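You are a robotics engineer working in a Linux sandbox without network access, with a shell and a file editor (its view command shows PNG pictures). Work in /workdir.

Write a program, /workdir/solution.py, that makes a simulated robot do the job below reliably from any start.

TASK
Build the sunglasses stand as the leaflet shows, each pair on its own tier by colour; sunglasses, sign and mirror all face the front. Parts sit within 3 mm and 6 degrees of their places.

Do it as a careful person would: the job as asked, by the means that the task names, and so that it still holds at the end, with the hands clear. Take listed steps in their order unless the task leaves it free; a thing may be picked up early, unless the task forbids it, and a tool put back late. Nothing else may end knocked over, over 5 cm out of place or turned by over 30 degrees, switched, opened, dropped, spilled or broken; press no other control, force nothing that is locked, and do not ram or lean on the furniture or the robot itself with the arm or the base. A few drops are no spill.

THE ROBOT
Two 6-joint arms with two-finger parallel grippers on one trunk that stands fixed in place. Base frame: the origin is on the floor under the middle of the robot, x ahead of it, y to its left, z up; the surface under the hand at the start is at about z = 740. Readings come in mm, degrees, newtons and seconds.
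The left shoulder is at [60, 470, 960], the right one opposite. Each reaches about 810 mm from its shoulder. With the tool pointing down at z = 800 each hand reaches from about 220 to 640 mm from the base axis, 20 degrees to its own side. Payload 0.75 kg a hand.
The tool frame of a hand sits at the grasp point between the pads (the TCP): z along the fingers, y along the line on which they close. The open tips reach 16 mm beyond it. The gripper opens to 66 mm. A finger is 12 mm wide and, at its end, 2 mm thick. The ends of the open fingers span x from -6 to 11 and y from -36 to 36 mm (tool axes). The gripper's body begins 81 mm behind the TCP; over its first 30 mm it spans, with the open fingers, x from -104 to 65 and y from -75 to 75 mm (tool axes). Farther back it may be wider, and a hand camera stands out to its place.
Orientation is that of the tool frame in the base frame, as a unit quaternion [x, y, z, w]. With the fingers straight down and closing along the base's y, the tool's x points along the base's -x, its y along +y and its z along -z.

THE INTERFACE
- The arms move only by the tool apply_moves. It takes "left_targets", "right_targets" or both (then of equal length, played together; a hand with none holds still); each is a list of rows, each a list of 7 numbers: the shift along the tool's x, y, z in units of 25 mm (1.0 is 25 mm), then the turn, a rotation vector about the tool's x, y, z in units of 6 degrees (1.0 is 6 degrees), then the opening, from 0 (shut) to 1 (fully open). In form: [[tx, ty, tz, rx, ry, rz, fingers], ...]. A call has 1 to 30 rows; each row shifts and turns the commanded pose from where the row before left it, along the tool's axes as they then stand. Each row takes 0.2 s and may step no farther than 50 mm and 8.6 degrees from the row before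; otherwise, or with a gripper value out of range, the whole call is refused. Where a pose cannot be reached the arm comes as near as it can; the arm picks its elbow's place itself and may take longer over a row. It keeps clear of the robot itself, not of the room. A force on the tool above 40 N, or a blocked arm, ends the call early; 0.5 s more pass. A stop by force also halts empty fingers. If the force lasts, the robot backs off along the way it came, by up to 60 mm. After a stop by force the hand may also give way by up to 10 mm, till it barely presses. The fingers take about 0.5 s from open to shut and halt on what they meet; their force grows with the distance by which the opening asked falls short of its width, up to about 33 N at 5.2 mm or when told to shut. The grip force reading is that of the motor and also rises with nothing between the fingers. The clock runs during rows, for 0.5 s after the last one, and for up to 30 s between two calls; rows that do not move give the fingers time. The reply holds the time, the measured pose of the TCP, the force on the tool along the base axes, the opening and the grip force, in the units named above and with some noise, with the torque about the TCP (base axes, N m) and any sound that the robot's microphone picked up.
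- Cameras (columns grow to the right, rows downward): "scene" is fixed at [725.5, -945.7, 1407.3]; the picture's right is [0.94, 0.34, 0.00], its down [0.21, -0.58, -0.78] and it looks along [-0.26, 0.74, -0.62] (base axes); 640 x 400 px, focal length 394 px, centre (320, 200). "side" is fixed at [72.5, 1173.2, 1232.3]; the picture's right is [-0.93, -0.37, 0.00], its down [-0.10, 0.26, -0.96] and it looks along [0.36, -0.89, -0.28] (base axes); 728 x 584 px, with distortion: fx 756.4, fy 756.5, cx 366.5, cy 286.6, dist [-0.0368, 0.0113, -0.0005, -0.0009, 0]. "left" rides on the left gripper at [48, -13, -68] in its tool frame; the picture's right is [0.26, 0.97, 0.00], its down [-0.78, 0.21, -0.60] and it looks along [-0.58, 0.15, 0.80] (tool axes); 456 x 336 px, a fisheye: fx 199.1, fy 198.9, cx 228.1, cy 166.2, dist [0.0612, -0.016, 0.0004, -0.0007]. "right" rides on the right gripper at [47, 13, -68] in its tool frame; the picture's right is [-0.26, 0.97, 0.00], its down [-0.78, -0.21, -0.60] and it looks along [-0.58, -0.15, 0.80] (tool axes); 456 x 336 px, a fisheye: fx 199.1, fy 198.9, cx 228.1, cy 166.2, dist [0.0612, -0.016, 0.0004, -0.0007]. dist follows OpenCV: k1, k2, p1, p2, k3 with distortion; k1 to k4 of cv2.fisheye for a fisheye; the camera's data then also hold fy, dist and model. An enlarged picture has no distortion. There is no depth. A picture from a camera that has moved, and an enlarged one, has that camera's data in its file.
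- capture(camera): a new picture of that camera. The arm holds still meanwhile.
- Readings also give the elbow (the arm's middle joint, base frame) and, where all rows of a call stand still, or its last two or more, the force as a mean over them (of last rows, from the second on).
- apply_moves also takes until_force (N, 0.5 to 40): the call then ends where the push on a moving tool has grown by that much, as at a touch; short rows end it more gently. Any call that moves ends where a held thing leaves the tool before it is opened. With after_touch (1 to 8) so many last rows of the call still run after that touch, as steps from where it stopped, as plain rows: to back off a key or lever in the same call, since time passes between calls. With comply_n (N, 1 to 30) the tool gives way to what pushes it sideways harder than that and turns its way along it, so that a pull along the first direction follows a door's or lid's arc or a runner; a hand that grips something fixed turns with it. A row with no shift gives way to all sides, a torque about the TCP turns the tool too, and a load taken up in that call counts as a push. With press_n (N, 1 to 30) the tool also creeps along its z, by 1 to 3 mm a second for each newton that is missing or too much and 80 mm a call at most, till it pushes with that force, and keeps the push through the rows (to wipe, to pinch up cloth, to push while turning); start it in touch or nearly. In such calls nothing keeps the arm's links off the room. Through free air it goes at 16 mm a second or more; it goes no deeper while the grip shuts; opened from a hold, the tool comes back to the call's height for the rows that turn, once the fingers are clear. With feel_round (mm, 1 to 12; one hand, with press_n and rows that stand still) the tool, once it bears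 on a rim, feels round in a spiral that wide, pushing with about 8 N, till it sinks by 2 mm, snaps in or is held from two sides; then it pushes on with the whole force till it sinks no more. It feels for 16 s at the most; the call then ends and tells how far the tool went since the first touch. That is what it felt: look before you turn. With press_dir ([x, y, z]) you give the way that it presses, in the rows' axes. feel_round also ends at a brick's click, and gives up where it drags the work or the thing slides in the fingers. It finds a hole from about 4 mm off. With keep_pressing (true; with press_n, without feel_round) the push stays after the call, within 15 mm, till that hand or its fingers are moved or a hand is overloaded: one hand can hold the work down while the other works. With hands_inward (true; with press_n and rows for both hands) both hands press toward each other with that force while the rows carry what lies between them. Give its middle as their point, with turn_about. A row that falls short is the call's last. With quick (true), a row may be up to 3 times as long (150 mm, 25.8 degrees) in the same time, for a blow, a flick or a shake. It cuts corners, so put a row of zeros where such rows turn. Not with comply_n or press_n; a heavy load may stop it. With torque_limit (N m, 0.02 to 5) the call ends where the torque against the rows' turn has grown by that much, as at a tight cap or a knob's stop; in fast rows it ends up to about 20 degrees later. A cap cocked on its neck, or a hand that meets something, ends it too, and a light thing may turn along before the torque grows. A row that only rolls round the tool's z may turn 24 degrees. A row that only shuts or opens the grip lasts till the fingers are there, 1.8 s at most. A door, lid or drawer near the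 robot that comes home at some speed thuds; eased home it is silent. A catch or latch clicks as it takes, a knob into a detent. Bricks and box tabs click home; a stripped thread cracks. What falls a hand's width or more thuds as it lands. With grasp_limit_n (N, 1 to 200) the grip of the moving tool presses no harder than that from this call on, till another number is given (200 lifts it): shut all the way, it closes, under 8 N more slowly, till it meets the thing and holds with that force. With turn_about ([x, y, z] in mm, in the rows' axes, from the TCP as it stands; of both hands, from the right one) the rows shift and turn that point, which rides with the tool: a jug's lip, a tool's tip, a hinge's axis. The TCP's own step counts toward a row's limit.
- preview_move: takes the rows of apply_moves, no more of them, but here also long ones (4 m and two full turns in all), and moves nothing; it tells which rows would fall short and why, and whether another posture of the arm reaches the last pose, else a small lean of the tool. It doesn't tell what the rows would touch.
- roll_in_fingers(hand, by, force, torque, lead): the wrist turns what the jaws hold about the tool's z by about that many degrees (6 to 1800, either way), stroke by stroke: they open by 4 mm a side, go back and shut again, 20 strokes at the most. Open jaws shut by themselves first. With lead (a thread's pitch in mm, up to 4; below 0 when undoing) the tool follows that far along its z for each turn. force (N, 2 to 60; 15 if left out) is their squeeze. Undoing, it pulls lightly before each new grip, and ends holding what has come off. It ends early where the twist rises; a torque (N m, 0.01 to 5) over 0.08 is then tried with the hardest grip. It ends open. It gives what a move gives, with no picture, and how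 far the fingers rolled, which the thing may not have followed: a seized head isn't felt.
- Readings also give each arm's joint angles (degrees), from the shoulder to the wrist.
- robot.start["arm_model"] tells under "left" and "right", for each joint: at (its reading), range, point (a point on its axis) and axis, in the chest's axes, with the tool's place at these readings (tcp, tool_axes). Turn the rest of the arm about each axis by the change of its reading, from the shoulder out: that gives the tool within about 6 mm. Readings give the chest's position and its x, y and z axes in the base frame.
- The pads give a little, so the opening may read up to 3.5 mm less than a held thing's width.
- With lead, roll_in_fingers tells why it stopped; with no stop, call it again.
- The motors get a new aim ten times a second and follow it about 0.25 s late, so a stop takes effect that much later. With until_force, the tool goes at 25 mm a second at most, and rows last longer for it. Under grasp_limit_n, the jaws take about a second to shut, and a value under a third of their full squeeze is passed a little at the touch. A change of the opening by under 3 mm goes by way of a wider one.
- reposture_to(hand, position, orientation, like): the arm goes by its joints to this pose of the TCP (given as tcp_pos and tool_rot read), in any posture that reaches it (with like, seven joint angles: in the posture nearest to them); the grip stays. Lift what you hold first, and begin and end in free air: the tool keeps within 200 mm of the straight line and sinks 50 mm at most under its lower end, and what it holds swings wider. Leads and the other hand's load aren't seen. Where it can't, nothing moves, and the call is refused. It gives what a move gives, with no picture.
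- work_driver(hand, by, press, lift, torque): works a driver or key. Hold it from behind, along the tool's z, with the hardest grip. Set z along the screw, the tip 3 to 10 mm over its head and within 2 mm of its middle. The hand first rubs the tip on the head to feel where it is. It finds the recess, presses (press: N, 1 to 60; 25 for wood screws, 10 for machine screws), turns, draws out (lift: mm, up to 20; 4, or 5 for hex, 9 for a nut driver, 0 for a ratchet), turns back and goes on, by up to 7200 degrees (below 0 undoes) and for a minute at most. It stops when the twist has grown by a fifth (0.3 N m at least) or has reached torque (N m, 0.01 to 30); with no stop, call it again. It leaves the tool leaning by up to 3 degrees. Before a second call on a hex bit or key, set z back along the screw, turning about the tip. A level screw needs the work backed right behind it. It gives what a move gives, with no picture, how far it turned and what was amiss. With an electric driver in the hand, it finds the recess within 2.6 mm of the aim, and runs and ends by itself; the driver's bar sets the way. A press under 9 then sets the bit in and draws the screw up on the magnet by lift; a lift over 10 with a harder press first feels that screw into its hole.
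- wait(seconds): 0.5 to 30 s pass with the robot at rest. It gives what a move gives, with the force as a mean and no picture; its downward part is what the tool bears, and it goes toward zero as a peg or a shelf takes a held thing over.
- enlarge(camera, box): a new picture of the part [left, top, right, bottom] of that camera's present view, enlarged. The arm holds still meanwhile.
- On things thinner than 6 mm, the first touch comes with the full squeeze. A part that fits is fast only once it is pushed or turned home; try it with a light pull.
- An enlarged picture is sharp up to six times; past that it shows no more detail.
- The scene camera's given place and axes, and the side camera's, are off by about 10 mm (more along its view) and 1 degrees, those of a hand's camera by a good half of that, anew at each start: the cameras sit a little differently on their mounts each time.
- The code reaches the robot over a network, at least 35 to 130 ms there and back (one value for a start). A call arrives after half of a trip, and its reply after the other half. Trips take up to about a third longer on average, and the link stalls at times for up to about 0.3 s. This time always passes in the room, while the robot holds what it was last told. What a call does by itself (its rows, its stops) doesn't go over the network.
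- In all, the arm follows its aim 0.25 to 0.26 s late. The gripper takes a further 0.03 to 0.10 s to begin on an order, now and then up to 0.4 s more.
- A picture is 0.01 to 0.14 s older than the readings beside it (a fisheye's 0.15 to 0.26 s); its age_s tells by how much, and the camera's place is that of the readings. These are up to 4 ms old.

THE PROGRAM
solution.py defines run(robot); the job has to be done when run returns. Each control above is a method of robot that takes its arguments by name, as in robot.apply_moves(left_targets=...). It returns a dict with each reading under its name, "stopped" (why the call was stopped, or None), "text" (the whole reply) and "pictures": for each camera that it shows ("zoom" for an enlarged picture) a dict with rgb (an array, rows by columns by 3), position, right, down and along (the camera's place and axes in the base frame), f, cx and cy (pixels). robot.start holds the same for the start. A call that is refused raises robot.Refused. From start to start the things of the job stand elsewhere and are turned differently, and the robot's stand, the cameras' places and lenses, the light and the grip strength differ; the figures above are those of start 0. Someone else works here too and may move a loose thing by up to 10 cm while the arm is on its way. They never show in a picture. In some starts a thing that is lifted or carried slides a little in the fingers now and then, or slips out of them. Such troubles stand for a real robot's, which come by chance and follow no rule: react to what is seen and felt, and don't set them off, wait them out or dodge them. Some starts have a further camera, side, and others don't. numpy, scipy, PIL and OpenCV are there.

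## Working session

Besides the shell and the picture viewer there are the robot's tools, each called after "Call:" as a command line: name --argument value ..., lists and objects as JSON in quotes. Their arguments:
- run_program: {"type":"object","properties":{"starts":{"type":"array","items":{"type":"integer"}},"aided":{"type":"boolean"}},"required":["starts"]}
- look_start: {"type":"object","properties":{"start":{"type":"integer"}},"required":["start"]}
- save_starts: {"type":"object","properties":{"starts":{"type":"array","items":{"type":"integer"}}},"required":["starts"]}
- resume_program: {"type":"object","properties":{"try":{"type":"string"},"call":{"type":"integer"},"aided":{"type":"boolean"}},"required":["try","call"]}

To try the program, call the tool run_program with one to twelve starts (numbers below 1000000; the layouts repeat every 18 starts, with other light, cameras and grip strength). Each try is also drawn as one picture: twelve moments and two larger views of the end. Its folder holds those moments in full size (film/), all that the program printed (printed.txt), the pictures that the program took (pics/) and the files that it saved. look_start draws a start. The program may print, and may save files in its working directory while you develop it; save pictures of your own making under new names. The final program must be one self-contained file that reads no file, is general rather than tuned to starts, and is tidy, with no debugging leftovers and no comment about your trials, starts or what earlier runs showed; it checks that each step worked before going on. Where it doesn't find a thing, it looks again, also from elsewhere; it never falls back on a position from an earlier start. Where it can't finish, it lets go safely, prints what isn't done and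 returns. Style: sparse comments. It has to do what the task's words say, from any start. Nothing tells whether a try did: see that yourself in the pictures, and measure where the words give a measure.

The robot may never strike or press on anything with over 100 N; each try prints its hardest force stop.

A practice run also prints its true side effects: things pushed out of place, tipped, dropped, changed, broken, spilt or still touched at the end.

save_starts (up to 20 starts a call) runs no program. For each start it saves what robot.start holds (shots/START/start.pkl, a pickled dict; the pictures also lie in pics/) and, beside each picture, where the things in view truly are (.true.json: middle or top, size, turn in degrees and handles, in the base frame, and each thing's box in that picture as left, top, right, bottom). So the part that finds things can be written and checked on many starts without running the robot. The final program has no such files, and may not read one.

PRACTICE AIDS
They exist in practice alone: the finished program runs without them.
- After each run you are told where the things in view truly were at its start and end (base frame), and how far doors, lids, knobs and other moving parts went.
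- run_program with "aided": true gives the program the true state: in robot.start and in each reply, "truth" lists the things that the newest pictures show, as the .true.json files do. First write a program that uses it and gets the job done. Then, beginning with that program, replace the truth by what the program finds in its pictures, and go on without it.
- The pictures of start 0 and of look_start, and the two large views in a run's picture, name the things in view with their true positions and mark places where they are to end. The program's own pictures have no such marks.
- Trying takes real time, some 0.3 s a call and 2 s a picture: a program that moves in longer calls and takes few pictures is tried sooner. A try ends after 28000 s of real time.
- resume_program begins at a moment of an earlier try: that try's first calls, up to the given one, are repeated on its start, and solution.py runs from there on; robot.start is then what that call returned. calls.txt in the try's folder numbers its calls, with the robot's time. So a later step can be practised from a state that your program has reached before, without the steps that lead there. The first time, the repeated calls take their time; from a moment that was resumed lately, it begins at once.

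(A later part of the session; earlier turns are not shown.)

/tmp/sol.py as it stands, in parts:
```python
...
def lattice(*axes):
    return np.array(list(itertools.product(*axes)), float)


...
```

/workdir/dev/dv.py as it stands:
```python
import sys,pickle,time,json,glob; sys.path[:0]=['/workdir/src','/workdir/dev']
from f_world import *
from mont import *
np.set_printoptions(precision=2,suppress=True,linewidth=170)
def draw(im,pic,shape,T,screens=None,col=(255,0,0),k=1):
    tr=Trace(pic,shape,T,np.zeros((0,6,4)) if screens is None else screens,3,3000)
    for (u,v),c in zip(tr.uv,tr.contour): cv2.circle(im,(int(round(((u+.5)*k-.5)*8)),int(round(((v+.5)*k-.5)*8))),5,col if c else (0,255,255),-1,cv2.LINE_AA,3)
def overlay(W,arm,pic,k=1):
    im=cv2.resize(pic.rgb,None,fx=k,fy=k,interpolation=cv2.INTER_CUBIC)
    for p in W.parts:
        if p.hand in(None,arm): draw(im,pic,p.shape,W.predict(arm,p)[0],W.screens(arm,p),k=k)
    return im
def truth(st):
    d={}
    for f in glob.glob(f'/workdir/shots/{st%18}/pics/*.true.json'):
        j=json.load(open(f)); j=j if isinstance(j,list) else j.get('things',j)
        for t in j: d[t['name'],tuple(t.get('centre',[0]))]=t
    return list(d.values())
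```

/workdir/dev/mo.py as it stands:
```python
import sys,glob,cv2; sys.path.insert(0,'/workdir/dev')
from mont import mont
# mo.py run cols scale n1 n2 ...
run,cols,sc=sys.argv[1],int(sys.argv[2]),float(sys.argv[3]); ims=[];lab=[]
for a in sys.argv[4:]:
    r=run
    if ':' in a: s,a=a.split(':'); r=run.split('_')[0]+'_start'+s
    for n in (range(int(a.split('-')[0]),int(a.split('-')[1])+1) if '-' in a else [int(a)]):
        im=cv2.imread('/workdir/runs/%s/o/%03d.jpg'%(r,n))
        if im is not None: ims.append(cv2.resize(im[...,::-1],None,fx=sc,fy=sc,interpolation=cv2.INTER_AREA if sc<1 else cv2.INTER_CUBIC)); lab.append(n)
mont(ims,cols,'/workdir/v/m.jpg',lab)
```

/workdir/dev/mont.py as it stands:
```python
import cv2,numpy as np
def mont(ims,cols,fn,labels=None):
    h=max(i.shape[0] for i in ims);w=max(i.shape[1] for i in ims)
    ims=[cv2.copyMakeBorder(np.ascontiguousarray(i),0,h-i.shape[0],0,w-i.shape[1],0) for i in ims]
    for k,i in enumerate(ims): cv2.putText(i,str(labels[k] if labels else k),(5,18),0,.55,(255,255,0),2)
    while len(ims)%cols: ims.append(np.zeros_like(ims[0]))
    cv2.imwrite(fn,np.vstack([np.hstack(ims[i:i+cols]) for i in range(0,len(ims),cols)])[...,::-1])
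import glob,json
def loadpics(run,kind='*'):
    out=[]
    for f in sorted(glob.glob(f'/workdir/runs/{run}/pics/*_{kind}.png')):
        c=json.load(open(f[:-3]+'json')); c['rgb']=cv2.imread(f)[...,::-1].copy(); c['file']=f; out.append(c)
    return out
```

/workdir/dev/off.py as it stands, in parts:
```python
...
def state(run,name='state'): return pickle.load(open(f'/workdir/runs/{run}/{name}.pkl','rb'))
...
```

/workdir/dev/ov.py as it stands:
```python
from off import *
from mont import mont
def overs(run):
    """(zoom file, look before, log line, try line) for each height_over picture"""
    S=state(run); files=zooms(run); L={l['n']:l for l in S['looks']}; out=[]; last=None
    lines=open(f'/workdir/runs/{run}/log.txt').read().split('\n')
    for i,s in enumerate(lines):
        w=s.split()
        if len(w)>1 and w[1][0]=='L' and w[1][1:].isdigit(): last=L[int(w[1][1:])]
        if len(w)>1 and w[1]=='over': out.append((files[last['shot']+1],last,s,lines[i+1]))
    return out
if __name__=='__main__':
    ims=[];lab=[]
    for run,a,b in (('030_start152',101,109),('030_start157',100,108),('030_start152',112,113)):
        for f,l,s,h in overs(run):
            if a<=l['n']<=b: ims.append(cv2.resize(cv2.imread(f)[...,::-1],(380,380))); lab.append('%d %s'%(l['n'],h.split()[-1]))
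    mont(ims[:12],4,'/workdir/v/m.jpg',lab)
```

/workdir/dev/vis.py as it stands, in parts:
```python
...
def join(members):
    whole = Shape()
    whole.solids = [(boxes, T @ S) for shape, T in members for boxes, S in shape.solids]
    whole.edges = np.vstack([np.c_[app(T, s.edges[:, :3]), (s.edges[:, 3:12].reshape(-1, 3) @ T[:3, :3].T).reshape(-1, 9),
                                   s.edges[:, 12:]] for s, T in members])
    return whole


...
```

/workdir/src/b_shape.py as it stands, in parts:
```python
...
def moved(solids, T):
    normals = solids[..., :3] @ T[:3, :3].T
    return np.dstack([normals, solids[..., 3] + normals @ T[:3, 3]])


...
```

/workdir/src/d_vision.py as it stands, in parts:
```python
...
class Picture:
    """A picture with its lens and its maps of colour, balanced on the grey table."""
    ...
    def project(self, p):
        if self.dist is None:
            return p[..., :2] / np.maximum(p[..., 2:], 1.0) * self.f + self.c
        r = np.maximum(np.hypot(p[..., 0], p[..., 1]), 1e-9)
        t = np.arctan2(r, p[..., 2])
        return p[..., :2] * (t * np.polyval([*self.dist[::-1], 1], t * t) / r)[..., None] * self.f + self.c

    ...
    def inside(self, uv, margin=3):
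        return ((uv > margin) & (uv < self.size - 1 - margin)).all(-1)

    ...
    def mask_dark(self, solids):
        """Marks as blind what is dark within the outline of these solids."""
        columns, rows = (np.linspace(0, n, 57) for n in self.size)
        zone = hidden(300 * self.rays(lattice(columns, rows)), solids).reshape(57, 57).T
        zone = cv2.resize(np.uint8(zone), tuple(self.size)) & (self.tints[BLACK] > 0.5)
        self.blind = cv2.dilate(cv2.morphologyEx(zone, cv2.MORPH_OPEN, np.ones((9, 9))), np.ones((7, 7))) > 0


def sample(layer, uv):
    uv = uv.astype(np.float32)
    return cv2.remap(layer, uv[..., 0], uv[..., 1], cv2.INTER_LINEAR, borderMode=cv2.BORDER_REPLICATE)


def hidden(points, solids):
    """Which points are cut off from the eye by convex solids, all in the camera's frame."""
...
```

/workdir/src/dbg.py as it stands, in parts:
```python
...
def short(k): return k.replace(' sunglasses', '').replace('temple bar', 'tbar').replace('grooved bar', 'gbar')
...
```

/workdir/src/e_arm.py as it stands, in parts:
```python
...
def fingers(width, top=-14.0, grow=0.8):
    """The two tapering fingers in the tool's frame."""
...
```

View /workdir/v/m.jpg

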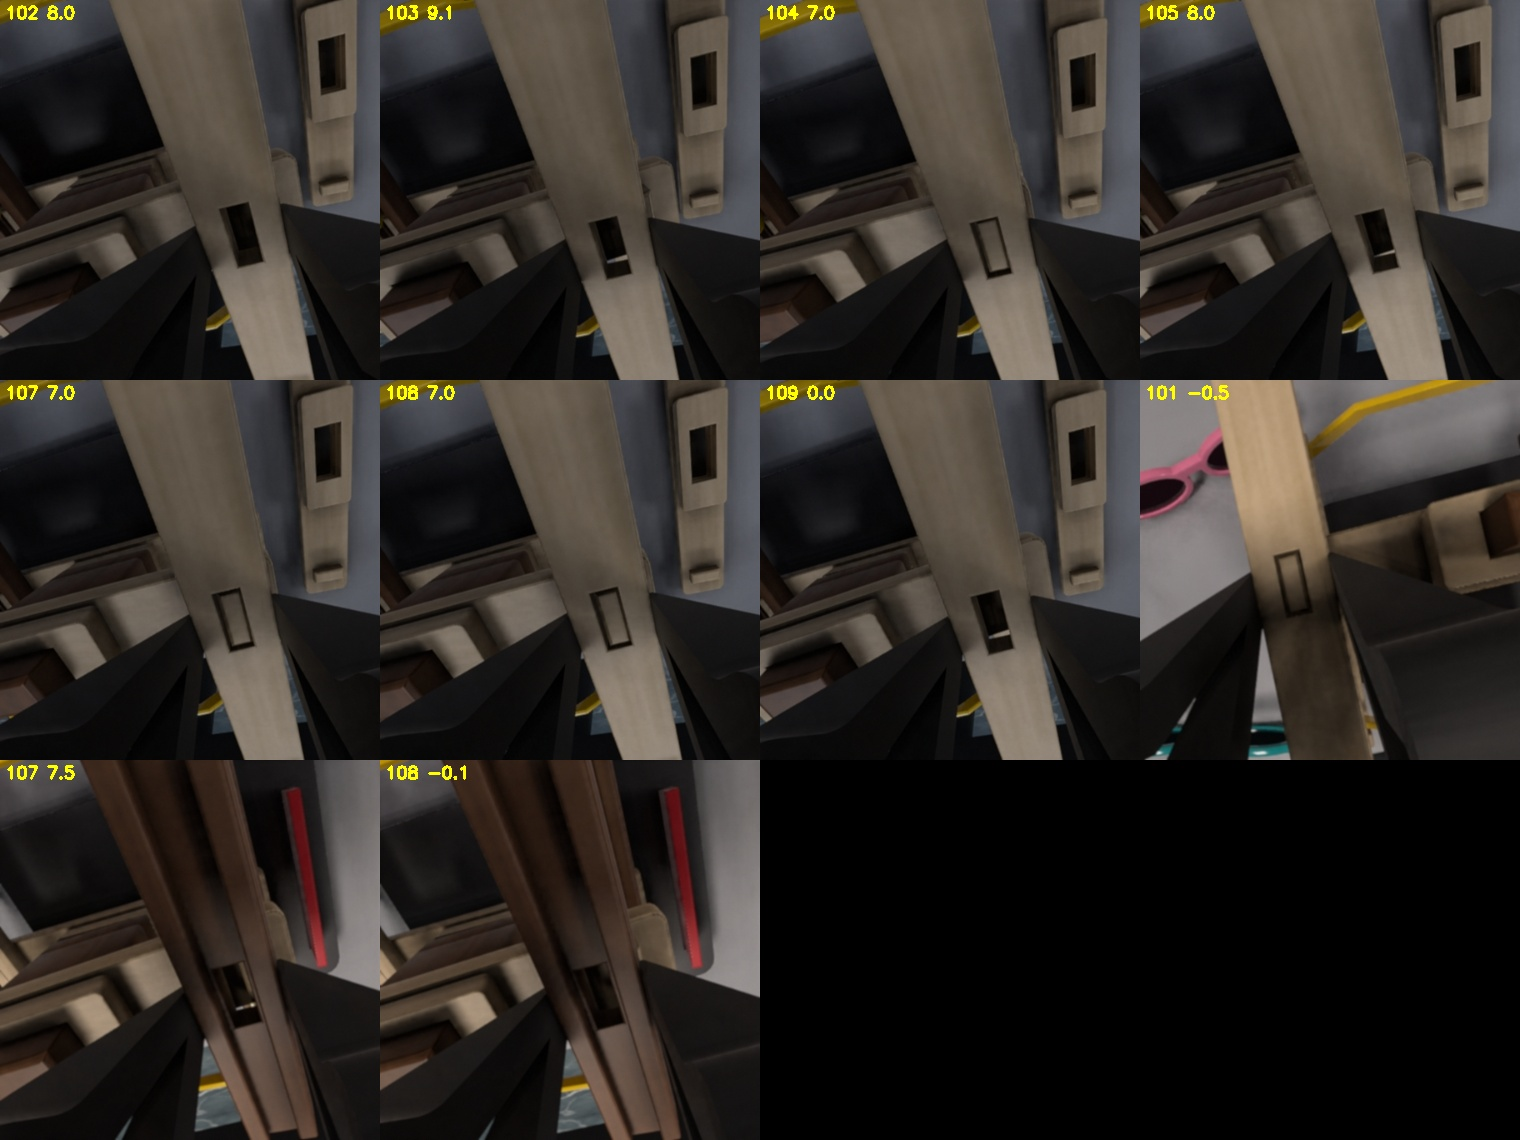

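```bash
cd /workdir; cat > dev/ov2.py <<'EOF'
from ov import *
rows=[]
for run in sorted(os.path.basename(d) for d in glob.glob('/workdir/runs/03*')+glob.glob('/workdir/runs/028*')):
    if not os.path.exists(f'/workdir/runs/{run}/state.pkl'): continue
    for f,l,s,h in overs(run):
        k,T,_,_,_=[p for p in l['parts'] if p[2]][0]
        c=json.load(open(f[:-3]+'json')); c['rgb']=cv2.imread(f)[...,::-1].copy(); pic=Picture(c,l['white'])
        Tc=inv(l['C'])@T; sc=moved(fingers(l['width'],-38).screen,inv(l['eye']))
        pic.mask_dark(moved(fingers(l['width'],-60,3).screen,inv(l['eye'])))
        fit=Fit(pic,SHAPES[k],Tc,np.diag(np.array([1,.3,1,.6,1.5,.5])**2),sc)
        if fit.good: Tc=fit.T
        def light(xs,ys,z):
            p=app(Tc,lattice(xs,ys,(z,))); ok=pic.inside(pic.project(p))&~hidden(p,np.r_[sc,moved(SHAPES[k].core,Tc)][:2])
            return (np.median(sample(pic.colour,pic.project(p)[None])[0,ok,0]) if ok.any() else np.nan),ok.mean()
        a,va=light(np.linspace(-5,5,7),(-1.2,0,1.2),9.5); b,vb=light((-14,-13,-12,-11,11,12,13,14),(-1.2,0,1.2),10)
        g=lattice(np.linspace(-20,20,100),np.linspace(-10,10,50),(10,)); crop=sample(pic.rgb,pic.project(app(Tc,g)).reshape(100,50,2))
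        rows.append((k,a/b,va,vb,float(h.split()[-1]),crop,run,l['n'],a,b,inv(Tc)[:3,3]))
pickle.dump(rows,open('/tmp/rows.pkl','wb'))
ims=[];lab=[]
for k in('temple bar','grooved bar'):
    R=sorted([r for r in rows if r[0]==k],key=lambda r:r[1]); print(k,len(R),' '.join('%.2f%s'%(r[1],'+' if r[4]<4 else '-') for r in R)); print(min(r[2] for r in R),min(r[3] for r in R))
    for r in R: ims.append(np.uint8(255*(r[5]/255.)**.7)); lab.append('%.2f'%r[1])
    while len(ims)%24: ims.append(0*ims[0]); lab.append('')
mont(ims,24,'/workdir/v/m.jpg',lab)
EOF
cd dev; time python ov2.py
```

```text
temple bar 56 0.07- 0.08- 0.09- 0.10+ 0.13+ 0.14- 0.16+ 0.16- 0.17- 0.19+ 0.23- 0.27- 0.27- 0.31- 0.51+ 0.62+ 0.63+ 0.73+ 0.75+ 0.76+ 0.76+ 0.77- 0.78+ 0.78+ 0.79+ 0.81+ 0.81- 0.82+ 0.83+ 0.83+ 0.83+ 0.83- 0.83+ 0.83+ 0.84+ 0.84+ 0.84+ 0.85+ 0.86+ 0.86- 0.87- 0.87- 0.87+ 0.89+ 0.90+ 0.93+ 0.98+ 0.98+ 0.99+ 1.00+ 1.02+ 1.03+ 1.06+ 1.06+ 1.09+ 1.12+
1.0 1.0
grooved bar 62 0.05- 0.06- 0.06- 0.06- 0.10- 0.12+ 0.12- 0.13+ 0.30- 0.44- 0.47- 0.64- 0.75- 0.92- 1.22- 1.23- 1.23+ 1.27- 1.27- 1.27- 1.27- 1.27- 1.29- 1.31- 1.41+ 1.44- 1.50+ 1.52+ 1.54+ 1.55+ 1.58+ 1.58+ 1.65+ 1.66+ 1.66+ 1.68+ 1.71+ 1.74+ 1.74+ 1.74+ 1.76+ 1.78+ 1.80+ 1.83+ 1.84+ 1.84+ 1.86+ 1.88+ 1.90+ 1.92+ 1.96+ 2.00- 2.06+ 2.07+ 2.12+ 2.17+ 2.22+ 2.25+ 2.37+ 2.46+ 2.51+ 2.55+
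1.0 1.0
real	0m10.285s
user	0m7.525s
sys	0m0.218s
```

View /workdir/v/m.jpg

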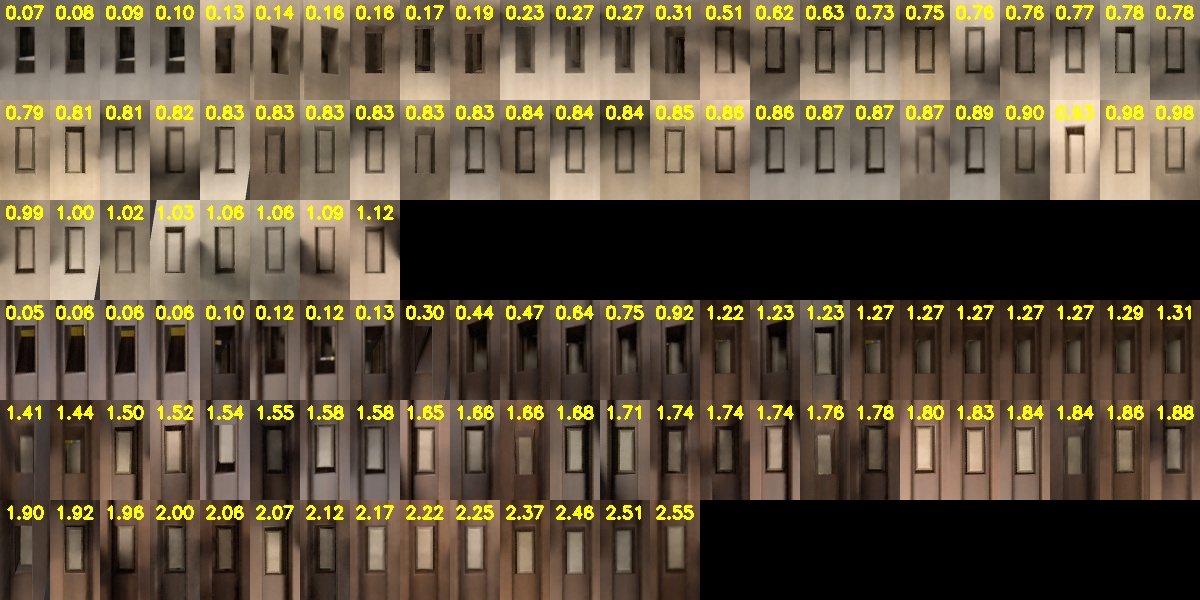

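```bash
cd /workdir; cat > dev/ov3.py <<'EOF'
from ov import *
rows=pickle.load(open('/tmp/rows.pkl','rb')); ims=[];lab=[]
def feats(r):
    g=r[5].astype(float).mean(2)
    def at(x,y): return g[int(round((x+20)/40*99))-1:int(round((x+20)/40*99))+2,int(round((y+10)/20*49))].mean()
    inner=np.array([at(x,y) for x in np.linspace(-5.5,5.5,7) for y in(-1,0,1)])
    return np.percentile(inner,10)/r[9],np.percentile(inner,10)/np.percentile(inner,90)
for k in('temple bar','grooved bar'):
    R=sorted([r for r in rows if r[0]==k],key=lambda r:feats(r)[0]); print(k,' '.join('%.2f/%.2f%s'%(*feats(r),'+' if r[4]<4 else '-') for r in R))
R=[r for r in R if r[1]>.9][:30]
for r in R: ims.append(cv2.resize(np.uint8(255*(r[5][15:85]/255.)**.6),None,fx=2,fy=2)); lab.append('%.2f %.2f'%feats(r))
print([(r[6][-3:],r[7],int(r[10][0]),int(r[10][2])) for r in R])
mont(ims,15,'/workdir/v/m.jpg',lab)
EOF
cd dev; time python ov3.py
```

```text
temple bar 0.03/0.13- 0.03/0.25- 0.04/0.04- 0.04/0.09- 0.05/0.05+ 0.07/0.30+ 0.07/0.35- 0.09/0.47+ 0.12/0.35+ 0.13/0.36- 0.15/0.60- 0.16/0.48- 0.19/0.60- 0.22/0.46- 0.33/0.33+ 0.49/0.44- 0.50/0.37+ 0.51/0.45- 0.52/0.47+ 0.53/0.46+ 0.55/0.48+ 0.58/0.66+ 0.60/0.54+ 0.61/0.54- 0.61/0.45+ 0.61/0.92+ 0.63/0.60+ 0.64/0.56+ 0.66/0.62+ 0.68/0.66+ 0.72/0.77+ 0.72/0.75+ 0.72/0.71+ 0.73/0.79+ 0.75/0.93+ 0.76/0.71- 0.77/0.76+ 0.77/0.70+ 0.77/0.64+ 0.78/0.73- 0.79/0.90+ 0.79/0.83+ 0.80/0.76- 0.81/0.88+ 0.81/0.85+ 0.83/0.80+ 0.83/0.86+ 0.85/0.74+ 0.85/0.73+ 0.88/0.76+ 0.89/0.76+ 0.89/0.75+ 0.89/0.85+ 0.93/0.88+ 0.93/0.83+ 0.98/0.94+
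grooved bar 0.03/0.02- 0.03/0.02- 0.03/0.02- 0.04/0.14- 0.04/0.25- 0.04/0.17+ 0.04/0.24- 0.04/0.13- 0.04/0.05- 0.07/0.25- 0.07/0.06- 0.09/0.34+ 0.09/0.12- 0.10/0.09- 0.29/0.16- 0.42/0.26+ 0.43/0.24- 0.44/0.24- 0.45/0.25- 0.45/0.25- 0.46/0.25- 0.46/0.26- 0.47/0.26- 0.47/0.26- 0.48/0.27- 0.78/0.27+ 1.10/0.57+ 1.14/0.78+ 1.20/0.61+ 1.26/0.71+ 1.27/0.57+ 1.33/0.71+ 1.37/0.69+ 1.37/0.68+ 1.39/0.80+ 1.41/0.76+ 1.54/0.76+ 1.56/0.65+ 1.64/0.92+ 1.64/0.71+ 1.64/0.88+ 1.65/0.69+ 1.66/0.95+ 1.68/0.88+ 1.68/0.86+ 1.71/0.88+ 1.72/0.93+ 1.76/0.87+ 1.77/0.90+ 1.79/0.91+ 1.82/0.82- 1.82/0.85+ 1.83/0.87+ 1.98/0.83+ 2.05/0.87+ 2.05/0.87+ 2.05/0.93+ 2.08/0.87+ 2.12/0.85+ 2.18/0.83+ 2.24/0.79+ 2.39/0.92+
[('116', 177, 46, 75), ('116', 168, 46, 78), ('151', 111, -83, 60), ('116', 131, 45, 90), ('116', 138, 45, 90), ('116', 149, 45, 90), ('116', 151, 45, 90), ('116', 129, 45, 90), ('116', 133, 45, 90), ('116', 140, 45, 90), ('116', 136, 45, 90), ('116', 127, 45, 90), ('159', 76, -52, 90), ('118', 104, 28, 101), ('123', 56, 52, 89), ('160', 93, 84, 49), ('160', 133, 43, 90), ('153', 83, 86, 33), ('152', 71, -39, 87), ('116', 52, 45, 87), ('111', 451, 87, 44), ('152', 158, 14, 95), ('151', 75, -50, 92), ('153', 130, 10, 97), ('124', 97, 79, 45), ('123', 113, -6, 103), ('118', 209, 13, 103), ('159', 108, 4, 105), ('147', 118, -25, 100), ('123', 168, 7, 103)]
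real	0m1.131s
user	0m0.699s
sys	0m0.087s
```

View /workdir/v/m.jpg

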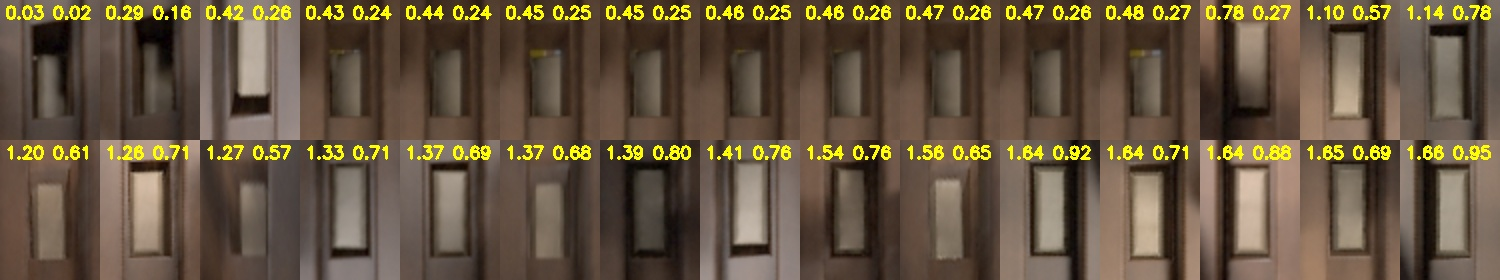

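```bash
cd /workdir; for r in 153 155 159; do grep -v -e '  found' -e '  tried' runs/030_start$r/log.txt | grep -E -B5 -A6 'REPLY|not show in the hand' | cut -c1-200 | grep -v CHECKPOINT | head -34; echo; done
```

```text
 486 GRASP beam left 130 [ 362.9 -168.6  739.9] tilt -45.0 skew 0 at [ 0.   0.  19.5]
 489 L98 l beam[0.50 0.42 1.00 n500 s0.8] cap[0.65 0.57 0.89 n137 s0.5]
 491 L99 l beam[0.55 0.46 0.99 n500 s1.5] cap[0.61 0.51 0.90 n98 s0.6]
 492   at grip [-1.1  0.9  0.8]
 493   width 46.8 48
 494   REPLY stopped in row 6 (left hand): the held thing left the tool; the commanded pose is now the measured one | left joints allow a turn about the tool's z of: [120.0, -220.0] stopped in row 6 (
 494 STOP stopped in row 6 (left hand): the held thing left the tool; the commanded pose is now the measured one []
 494 TROUBLE the left arm was stopped
 494   forget beam [ 362.8 -166.7  783.7]
 499 L100 r cap[0.71 0.62 0.99 n229 s1.0] !post[0.00 0.00 0.00 n0 s0.0] gbar[0.73 0.50 0.79 n43 s0.1] !tbar[0.00 0.00 0.00 n0 s0.0]
 503 L101 r beam[0.55 0.48 0.99 n410 s0.4]
 505 L102 r beam[0.47 0.39 0.99 n500 s0.1]
--
 718 GRASP cap right 28 [ 329.8 -311.1  739.9] tilt 0.0 skew 0 at [ 0.  0. 40.]
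 723 L149 r cap[0.74 0.56 0.99 n188 s0.9]
 724 L150 r cap[0.70 0.61 0.99 n202 s0.5]
 725   at grip [ 0.9  0.4 -0.2]
 726   width 37.6 37.7
 727   REPLY stopped in row 6 (right hand): the held thing left the tool; the commanded pose is now the measured one | right joints allow a turn about the tool's z of: [160.0, -180.0] stopped in row 6
 727 STOP stopped in row 6 (right hand): the held thing left the tool; the commanded pose is now the measured one []
 727 TROUBLE the right arm was stopped
 727   forget cap [ 331.3 -311.1  783.7]
 729 L151 r 
 733 L152 r cap[0.71 0.54 0.99 n136 s0.0]
 735 L153 r cap[0.77 0.58 0.99 n170 s0.0]

 693 L146 r beam[0.59 0.43 0.98 n373 s1.3]
 694   at grip [0.  1.1 0.5]
 694   width 26.9 28
 696 L147 r beam[0.58 0.49 0.96 n337 s0.3] !cap[0.71 0.54 0.94 n15 s0.4]
 696   held [ 1.6 -0.  -0.4 -0.1  0.2 -0. ]
 698   REPLY stopped in row 8 (right hand): the held thing left the tool; the commanded pose is now the measured one | right joints allow a turn about the tool's z of: [100.0, -240.0] heard: thud stop
 698 STOP stopped in row 8 (right hand): the held thing left the tool; the commanded pose is now the measured one []
 698 TROUBLE the right arm was stopped on its way
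 698   forget beam [ 368.7 -171.3  914.1]
 701 L148 r sign[0.68 0.51 0.46 n117 s0.7] gbar[0.59 0.52 0.79 n219 s0.7] plinth[0.53 0.30 0.94 n174 s0.6] gbar[0.57 0.50 0.69 n160 s0.9] beam[0.62 0.50 0.68 n27 s1.0] yellow[0.82 0.61 0.85 n128 s2.1]
 705 L149 r beam[0.59 0.47 0.96 n363 s0.6]
 707 L150 r beam[0.45 0.43 0.98 n500 s0.3]

 646   at grip [-0.2  0.2 -0.2]
 646   width 22.8 24
 648 L151 l post[0.47 0.16 0.84 n128 s1.7]
 648   held [ 0.7 -0.1 -0.1  0.9  1.4 -1. ]
 655 L152 l !post[0.18 0.11 0.67 n111 s1.0] !post[0.22 0.24 0.91 n103 s1.8] pink[0.39 0.34 0.39 n284 s0.4] beam[0.31 0.29 0.56 n126 s0.3] tbar[0.57 0.54 0.96 n247 s1.3] tbar[0.66 0.62 0.92 n152 s1.1] 
 655 TROUBLE the post does not show in the hand
 661 L153 l !post[0.30 0.11 0.68 n131 s1.3] !post[0.15 0.16 0.92 n88 s3.2] !pink[0.38 0.31 0.37 n288 s0.6] !beam[0.29 0.27 0.67 n136 s0.5] tbar[0.52 0.49 0.91 n265 s0.4] tbar[0.67 0.63 0.91 n155 s0.5]
 661 TROUBLE the post does not show in the hand
 666   forget post [295.9 205.6 774. ]
 670 L154 l holder[0.43 0.41 0.96 n93 s0.5] mirror[0.56 0.39 0.90 n83 s0.5] plinth[0.53 0.36 0.76 n111 s0.2] !gbar[0.00 0.00 0.00 n0 s0.0] beam[0.62 0.24 0.98 n133 s0.4] !sign[0.00 0.00 0.00 n0 s0.0] 
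 673 L155 l post[0.75 0.56 0.97 n183 s0.1]
 675 L156 l post[0.75 0.60 0.97 n225 s0.0]
 677 L157 l post[0.73 0.61 0.97 n224 s0.0]
 677 IDENTIFY post [ 0.  22.8  0.  20.5] 2 [0.0, 0.75, 0.0, 0.75] [ -0.    1.    0.  763.3]
```

```bash
cd /workdir; python dev/mo.py 030_start159 4 0.8 150 151 152 153; cp v/m.jpg v/m1.jpg;  grep -v -e '  found' -e '  tried' runs/030_start159/log.txt | grep -E -A22 'IDENTIFY' | cut -c1-150 | grep -v -e CHECKPOINT -e carry; grep -B1 ' L149 ' runs/030_start159/log.txt | head -2 | cut -c1-150; grep -E 'RESULT' runs/030_start157/log.txt | cut -c1-120 | sed -n 5,22p
```

```text
 677 IDENTIFY post [ 0.  22.8  0.  20.5] 2 [0.0, 0.75, 0.0, 0.75] [ -0.    1.    0.  763.3]
 677 GRASP post left 197 [270.2 235.7 763.3] tilt 18.0 skew 0 at [ 0.  0. 74.]
 679 L158 l post[0.77 0.52 0.99 n142 s0.5]
 681 L159 l post[0.61 0.52 0.98 n138 s2.4]
 681   at grip [ 0.2  0.2 -0. ]
 682   width 11.1 12
 684 L160 l post[0.71 0.53 0.99 n91 s0.5]
 684   held [ 0.2 -0.1 -0.4  0.3  0.3  0.2]
 688 L161 l post[0.72 0.60 0.94 n106 s0.5] post[0.62 0.55 0.75 n51 s0.4] !pink[0.31 0.23 0.38 n277 s0.3] beam[0.56 0.46 0.90 n55 s0.6] tbar[0.62 0.58 
 691 L162 l post[0.72 0.53 0.98 n105 s0.2] !post[0.75 0.52 0.92 n17 s0.5] !pink[0.39 0.34 0.21 n314 s1.0] beam[0.74 0.50 0.93 n34 s1.1] tbar[0.62 0.58
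 695   home 0.1
 695   try 0 True [0. 0.] [-0.6 -0.4]
 698 L163 l post[0.69 0.51 0.92 n177 s0.5] !post[0.00 0.00 0.00 n0 s0.0] !pink[0.38 0.31 0.26 n317 s0.6] !beam[0.85 0.50 0.75 n24 s0.2] tbar[0.63 0.59
 698   RESULT post True 0.69 0.72 [-0.2  0.5  0.3  0.1  0.3  0.6]
 639 GRASP post left 70 [540.1  99.7 739.9] tilt -54.0 skew 0 at [ 0.  0. 40.]
 643 L149 l post[0.75 0.49 0.98 n164 s0.4]
 290   RESULT yellow sunglasses True 0.53 0.60 [-3.7 -0.5  0.8 -0.4 -0.3 -0.4]
 292   RESULT yellow sunglasses True 0.55 0.60 [-3.6 -0.4  0.7 -0.3 -0.9 -0.4]
 309   RESULT yellow sunglasses True 0.54 0.64 [-0.4 -0.8  0.7 -0.4 -0.3  0.1]
 351   RESULT post True 0.57 0.52 [-0.2  0.1 -0.  -0.1 -0.1  0.2]
 384   RESULT beam False 0.55 0.55 [ 0.   0.  -0.  -0.   0.   0.1]
 386   RESULT beam True 0.33 0.55 [ 0.4 -1.1 -0.4  0.2  0.5 -0.4]
 403   RESULT beam False 0.54 0.54 [ 0.4  0.1 -0.1  0.1 -0.  -0.2]
 405   RESULT beam True 0.35 0.54 [ 0.7 -1.  -0.2 -0.1 -0.  -0.4]
 426   RESULT beam False 0.54 0.54 [ 0.4  0.4 -0.  -0.   0.1  0. ]
 429   RESULT beam True 0.33 0.54 [ 0.5 -0.  -0.1 -1.5  0.2 -0.3]
 448   RESULT beam False 0.53 0.53 [ 0.4 -0.1  0.1  0.2  0.  -0.2]
 450   RESULT beam True 0.36 0.53 [ 0.3 -0.4  0.5 -0.7  0.4 -0.3]
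 465   RESULT beam False 0.55 0.55 [ 0.  -0.3  0.1  0.1  0.1 -0. ]
 468   RESULT beam True 0.35 0.55 [ 0.2 -1.3  0.3 -0.2  0.3 -0.3]
 487   RESULT beam True 0.41 0.55 [ 0.2  0.5 -0.3  0.1 -0.6  0. ]
 519   RESULT temple bar True 0.62 0.60 [-0.   0.2 -0.4  0.2  0.1 -1.2]
 564   RESULT grooved bar False 0.46 0.46 [-0.3 -0.3  0.1 -0.2  0.2 -0.5]
 566   RESULT grooved bar False 0.46 0.46 [-0.2 -0.2  0.1 -0.1  0.1 -0.3]
```

View /workdir/v/m1.jpg

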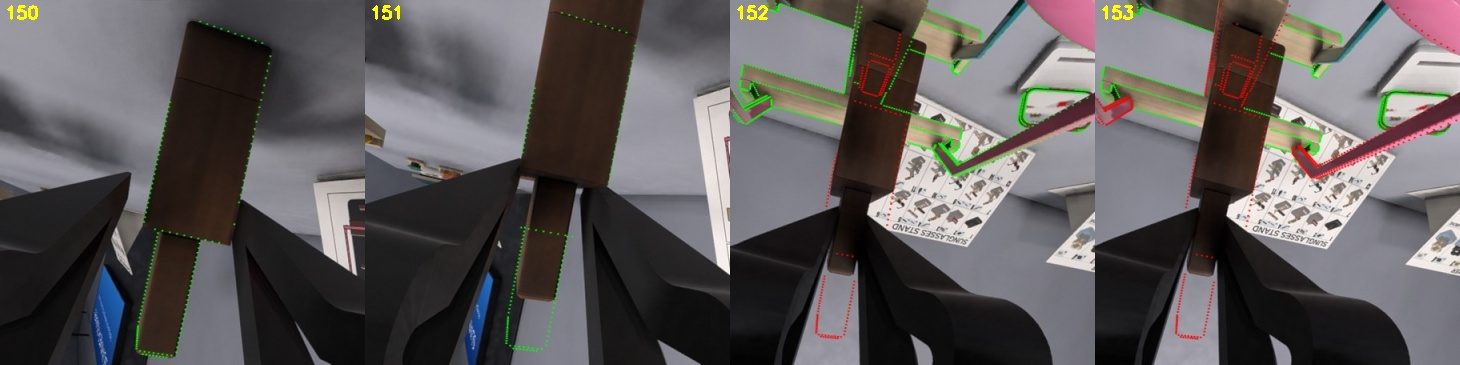

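```bash
cd /workdir; grep -E -B1 'RESULT beam' runs/030_start157/log.txt | grep ' L' | cut -c1-120 | sed -n 2,4p; for r in 147 151 152 153 155 159 160; do echo == $r; grep -E -B2 'INSPECT' runs/030_start$r/log.txt | grep -v '^--' | cut -c1-100 | head -9 | awk '/INSPECT/{print prev, $0; prev=""; next}{prev=prev" "$2" "$3" "$4" "$5" "$6}'; done; python dev/mo.py 030_start157 4 0.8 79 80 81 
```

```text
 384 L77 r !beam[0.32 0.26 0.99 n409 s0.4] post[0.46 0.45 0.74 n104 s0.6] yellow[0.58 0.54 0.84 n396 s0.7] beam[0.83 0.5
 386 L78 r beam[0.33 0.29 0.99 n428 s0.9] post[0.48 0.48 0.75 n100 s0.6] yellow[0.57 0.53 0.79 n435 s0.7] beam[0.83 0.50
 402 L80 r !beam[0.36 0.31 0.99 n417 s0.3] post[0.46 0.45 0.73 n105 s0.5] yellow[0.58 0.55 0.83 n399 s0.9] beam[0.75 0.5
== 147
 L154 r pink[0.55 0.50 0.74 L155 l pink[0.54 0.50 0.71  794 INSPECT pink sunglasses True [-0.1 -0.5  0.6 -0.6 -0.1  0.2]
 L156 r teal[0.60 0.54 0.57 L157 l teal[0.45 0.42 0.85  803 INSPECT teal sunglasses True [ 0.1  2.   0.7 -0.4 -0.1  0.1]
 L158 r pink[0.55 0.51 0.72 L159 l pink[0.53 0.50 0.72  813 INSPECT pink sunglasses True [-0.1 -0.5  0.6 -0.5 -0.   0.2]
== 151
 L187 r pink[0.58 0.56 0.73 L188 l pink[0.56 0.52 0.67 1045 INSPECT pink sunglasses True [-0.4  0.3  0.5 -0.6  0.1 -0. ]
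 L189 r teal[0.58 0.55 0.90 L190 l teal[0.60 0.50 0.75 1054 INSPECT teal sunglasses True [ 1.1 -0.   0.5 -0.7  0.1 -0.5]
 L191 r !yellow[0.38 0.34 0.69 1059 INSPECT yellow sunglasses False [-0.  -1.8  0.1 -0.2  0.   0.6]
== 152
 L195 r pink[0.56 0.51 0.74 L196 l pink[0.53 0.44 0.79  942 INSPECT pink sunglasses True [-1.2  1.2  0.3 -0.4  0.  -0.4]
 L197 r teal[0.69 0.58 0.82 L198 l teal[0.59 0.55 0.86  951 INSPECT teal sunglasses True [-1.3  2.5  0.4 -2.  -0.   0. ]
 L199 r pink[0.55 0.50 0.72 L200 l pink[0.52 0.45 0.83  960 INSPECT pink sunglasses True [-1.2  1.2  0.4 -0.4 -0.  -0.3]
== 153
 L173 r pink[0.53 0.46 0.76 L174 l pink[0.53 0.51 0.59  863 INSPECT pink sunglasses True [ 0.   0.1  0.4 -0.9  0.1 -0.5]
 L175 r teal[0.49 0.40 0.88 L176 l teal[0.54 0.50 0.84  872 INSPECT teal sunglasses True [ 1.   0.6  0.4 -0.6  0.2  0.2]
 L177 r yellow[0.49 0.47 0.89 L178 l yellow[0.53 0.49 0.79  881 INSPECT yellow sunglasses True [ 0.8  2.1  0.3 -0.9  0.2 -0.7]
== 155
 L200 r pink[0.48 0.37 0.77 L201 l pink[0.48 0.46 0.60  965 INSPECT pink sunglasses True [ 1.  -0.8  0.6 -0.7 -0.   0.2]
 L202 r teal[0.56 0.53 0.90 L203 l teal[0.65 0.54 0.88  973 INSPECT teal sunglasses True [ 1.1  1.1  0.6 -0.6 -0.1  0.2]
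 L204 r !yellow[0.36 0.34 0.78  978 INSPECT yellow sunglasses False [ 0.8  0.4  0.2 -0.3  0.  -0.1]
== 159
 L176 r pink[0.50 0.36 0.76 L177 l pink[0.53 0.47 0.81  792 INSPECT pink sunglasses True [ 0.4  0.3  0.6 -0.4  0.1  0.1]
 L178 r teal[0.62 0.60 0.92 L179 l teal[0.54 0.47 0.93  801 INSPECT teal sunglasses True [ 1.  -0.2  0.8 -0.9  0.   0.4]
 L180 r yellow[0.47 0.43 0.90 L181 l yellow[0.48 0.46 0.75  812 INSPECT yellow sunglasses True [-0.4  0.4  0.8 -0.7 -0.  -0.3]
== 160
 L160 r pink[0.58 0.54 0.78 L161 l pink[0.52 0.46 0.52  791 INSPECT pink sunglasses True [ 1.7 -0.2  0.4 -0.5  0.1  0.3]
 L167 r pink[0.59 0.57 0.78 L168 l pink[0.53 0.48 0.55  818 INSPECT pink sunglasses True [ 0.6  0.6  0.4 -0.4 -0.2 -0.2]
 L169 r teal[0.56 0.49 0.91 L170 l teal[0.61 0.53 0.79  826 INSPECT teal sunglasses True [-0.  -0.8  0.6 -0.7 -0.1  1.3]
```

```bash
cd /workdir; python dev/mo.py 030_start157 4 0.85 77 78 151:191 155:204 147:156 147:157 153:177 153:178
```

```text
(no output)
```

View /workdir/v/m.jpg

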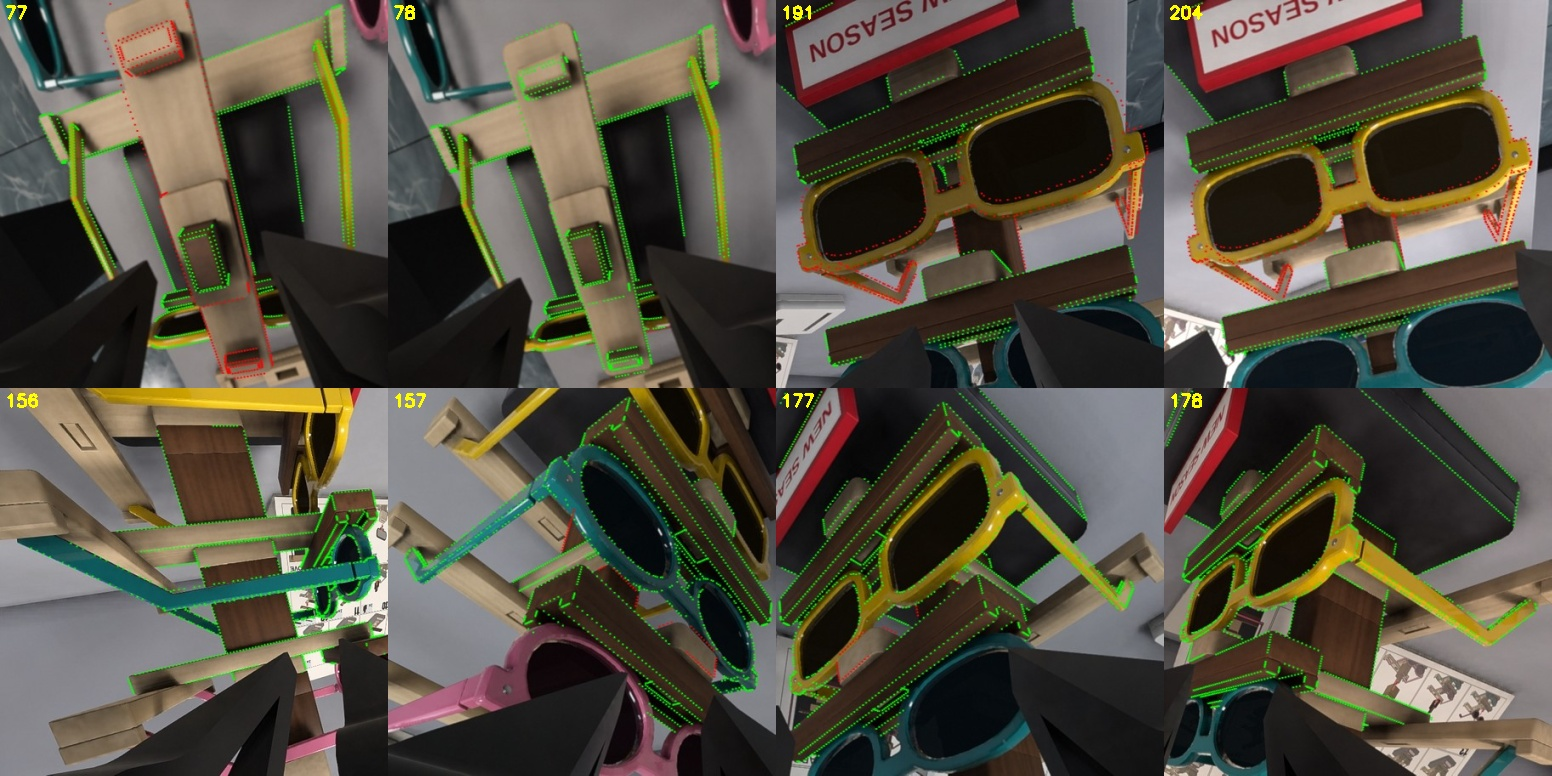

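```bash
cd /workdir; cat > dev/gl.py <<'EOF'
from off import *
for d in sorted(glob.glob('/workdir/runs/%s*'%sys.argv[1])):
    run=os.path.basename(d); S=state(run); print(run)
    for c in('yellow','teal','pink'):
        out=[];last=None
        for l in S['looks']:
            g=[p for p in l['parts'] if p[0].startswith(c) and p[3] and p[4][0]>.42 and p[4][1]>150]
            if not g: continue
            b=min([p for p in l['parts'] if p[0]=='grooved bar' and p[3]],key=lambda p:norm((p[1]-g[0][1])[:3,3]))
            m=g[0][1][:3,:3].T@(g[0][1]-b[1])[:3,3]; n=sum(p[3] for p in l['parts']); out.append((n,m[:2]))
        print('  %-6s'%c,' '.join('%s%d:%.1f,%.1f'%(dbg.short(STEPS[n-1][0])[:2],n,*np.median([m for k,m in out if k==n][-3:],0)) for n in sorted({k for k,_ in out})))
EOF
cd dev; python gl.py 030
```

```text
030_start147
  yellow ye6:-0.1,-0.8 po7:-0.1,-0.5 be8:-0.1,-0.8 tb9:-0.3,-0.5 gb10:-0.9,-0.8 te11:-1.0,-1.4 po12:-0.4,-1.5
  teal   te11:0.9,1.0 po12:0.4,0.4 be13:0.4,-0.1 tb14:0.5,0.6 gb15:0.3,0.9 pi16:0.2,1.1 po17:0.1,1.1 mi19:0.4,1.9
  pink   pi16:0.1,-0.4 po17:-0.1,-0.9 ca18:0.2,-0.9 mi19:-0.2,-0.5
030_start151
  yellow ye6:0.6,-0.9 po7:0.9,-1.4 be8:0.4,-1.0 tb9:0.1,-0.9 gb10:0.4,-0.8 te11:0.2,-1.7 po12:-0.1,-1.8
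  teal   te11:0.6,-0.5 po12:0.8,-0.8 be13:1.2,-0.6 tb14:1.1,-0.5 gb15:0.9,-0.5 pi16:0.7,-0.7 po17:0.6,-0.6 mi19:1.2,-0.0
  pink   pi16:-0.7,0.3 po17:-1.1,0.4 ca18:-0.7,-0.2 mi19:-0.3,0.2
030_start152
  yellow ye6:0.2,-0.7 po7:0.6,-0.6 be8:0.5,-0.2 tb9:1.3,-0.6 gb10:0.3,0.2 te11:0.0,-0.6 po12:0.1,0.0
  teal   te11:-0.8,1.6 po12:-1.1,2.1 be13:-0.8,2.5 tb14:-1.0,2.6 gb15:-0.7,1.1 pi16:-0.6,0.8 mi19:-1.3,1.7
  pink   pi16:-0.9,0.4 po17:-0.7,1.2 ca18:-1.1,0.8 mi19:0.1,-1.0
030_start153
  yellow ye6:0.1,0.9 po7:0.3,1.0 be8:-0.1,0.7 tb9:-0.1,1.4 gb10:-0.6,0.8 te11:-1.0,0.6 po12:-1.2,0.3 mi19:0.7,2.0
  teal   te11:0.1,-0.1 po12:0.6,-0.3 be13:0.8,-0.3 tb14:0.9,-0.0 gb15:1.1,-0.3 pi16:1.3,0.0 po17:1.5,-0.1 mi19:0.8,0.4
  pink   pi16:0.0,-1.0 po17:-0.2,-0.4 ca18:-0.7,-1.2 mi19:-0.0,0.1
030_start155
  yellow ye6:0.5,-1.5 po7:1.1,-0.7 be8:1.1,0.0 tb9:1.0,0.4 gb10:1.5,0.5 te11:1.4,0.0 po12:1.3,-0.9
  teal   te11:0.9,-0.0 po12:0.7,-0.2 be13:0.7,-0.1 tb14:0.8,0.8 gb15:0.7,0.7 pi16:0.7,1.2 po17:0.7,0.8 mi19:1.2,0.8
  pink   pi16:0.9,-0.7 po17:0.6,-1.5 ca18:0.7,-1.2 mi19:1.0,-0.9
030_start157
  yellow ye6:-0.1,-0.9 po7:-0.4,-2.1 be8:0.2,-1.7 tb9:-0.2,-0.3 gb10:-0.3,-0.5
  teal   
  pink   
030_start159
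  yellow ye6:-1.1,0.9 po7:-1.2,1.2 be8:-1.1,0.6 tb9:-1.2,0.7 gb10:-1.2,0.3 te11:-1.0,0.5 po12:-1.1,0.2 pi16:-1.0,0.2 mi19:-1.0,0.5
  teal   te11:0.8,-0.1 po12:1.0,-0.7 be13:1.2,-1.2 tb14:0.9,-0.2 gb15:0.7,-0.8 pi16:0.8,-1.1 mi19:0.6,-0.4
  pink   pi16:0.5,0.1 po17:0.7,1.8 ca18:-0.0,-0.1 mi19:0.4,0.2
030_start160
  yellow ye6:0.6,0.2 po7:0.4,-0.3 be8:0.8,-0.3 tb9:0.4,0.7 gb10:0.8,0.5 te11:0.6,-0.1 po12:0.6,-0.3 be13:0.1,0.3 mi19:0.5,0.6
  teal   te11:-0.1,-1.5 po12:-0.5,-1.5 be13:-0.2,-1.3 tb14:0.1,-1.2 gb15:-0.4,-1.6 pi16:-0.8,-1.5 po17:-0.6,-1.3 mi19:-0.0,-0.9
  pink   pi16:1.4,-0.2 po17:1.6,-0.2 ca18:1.6,-0.7 mi19:0.9,0.6
```

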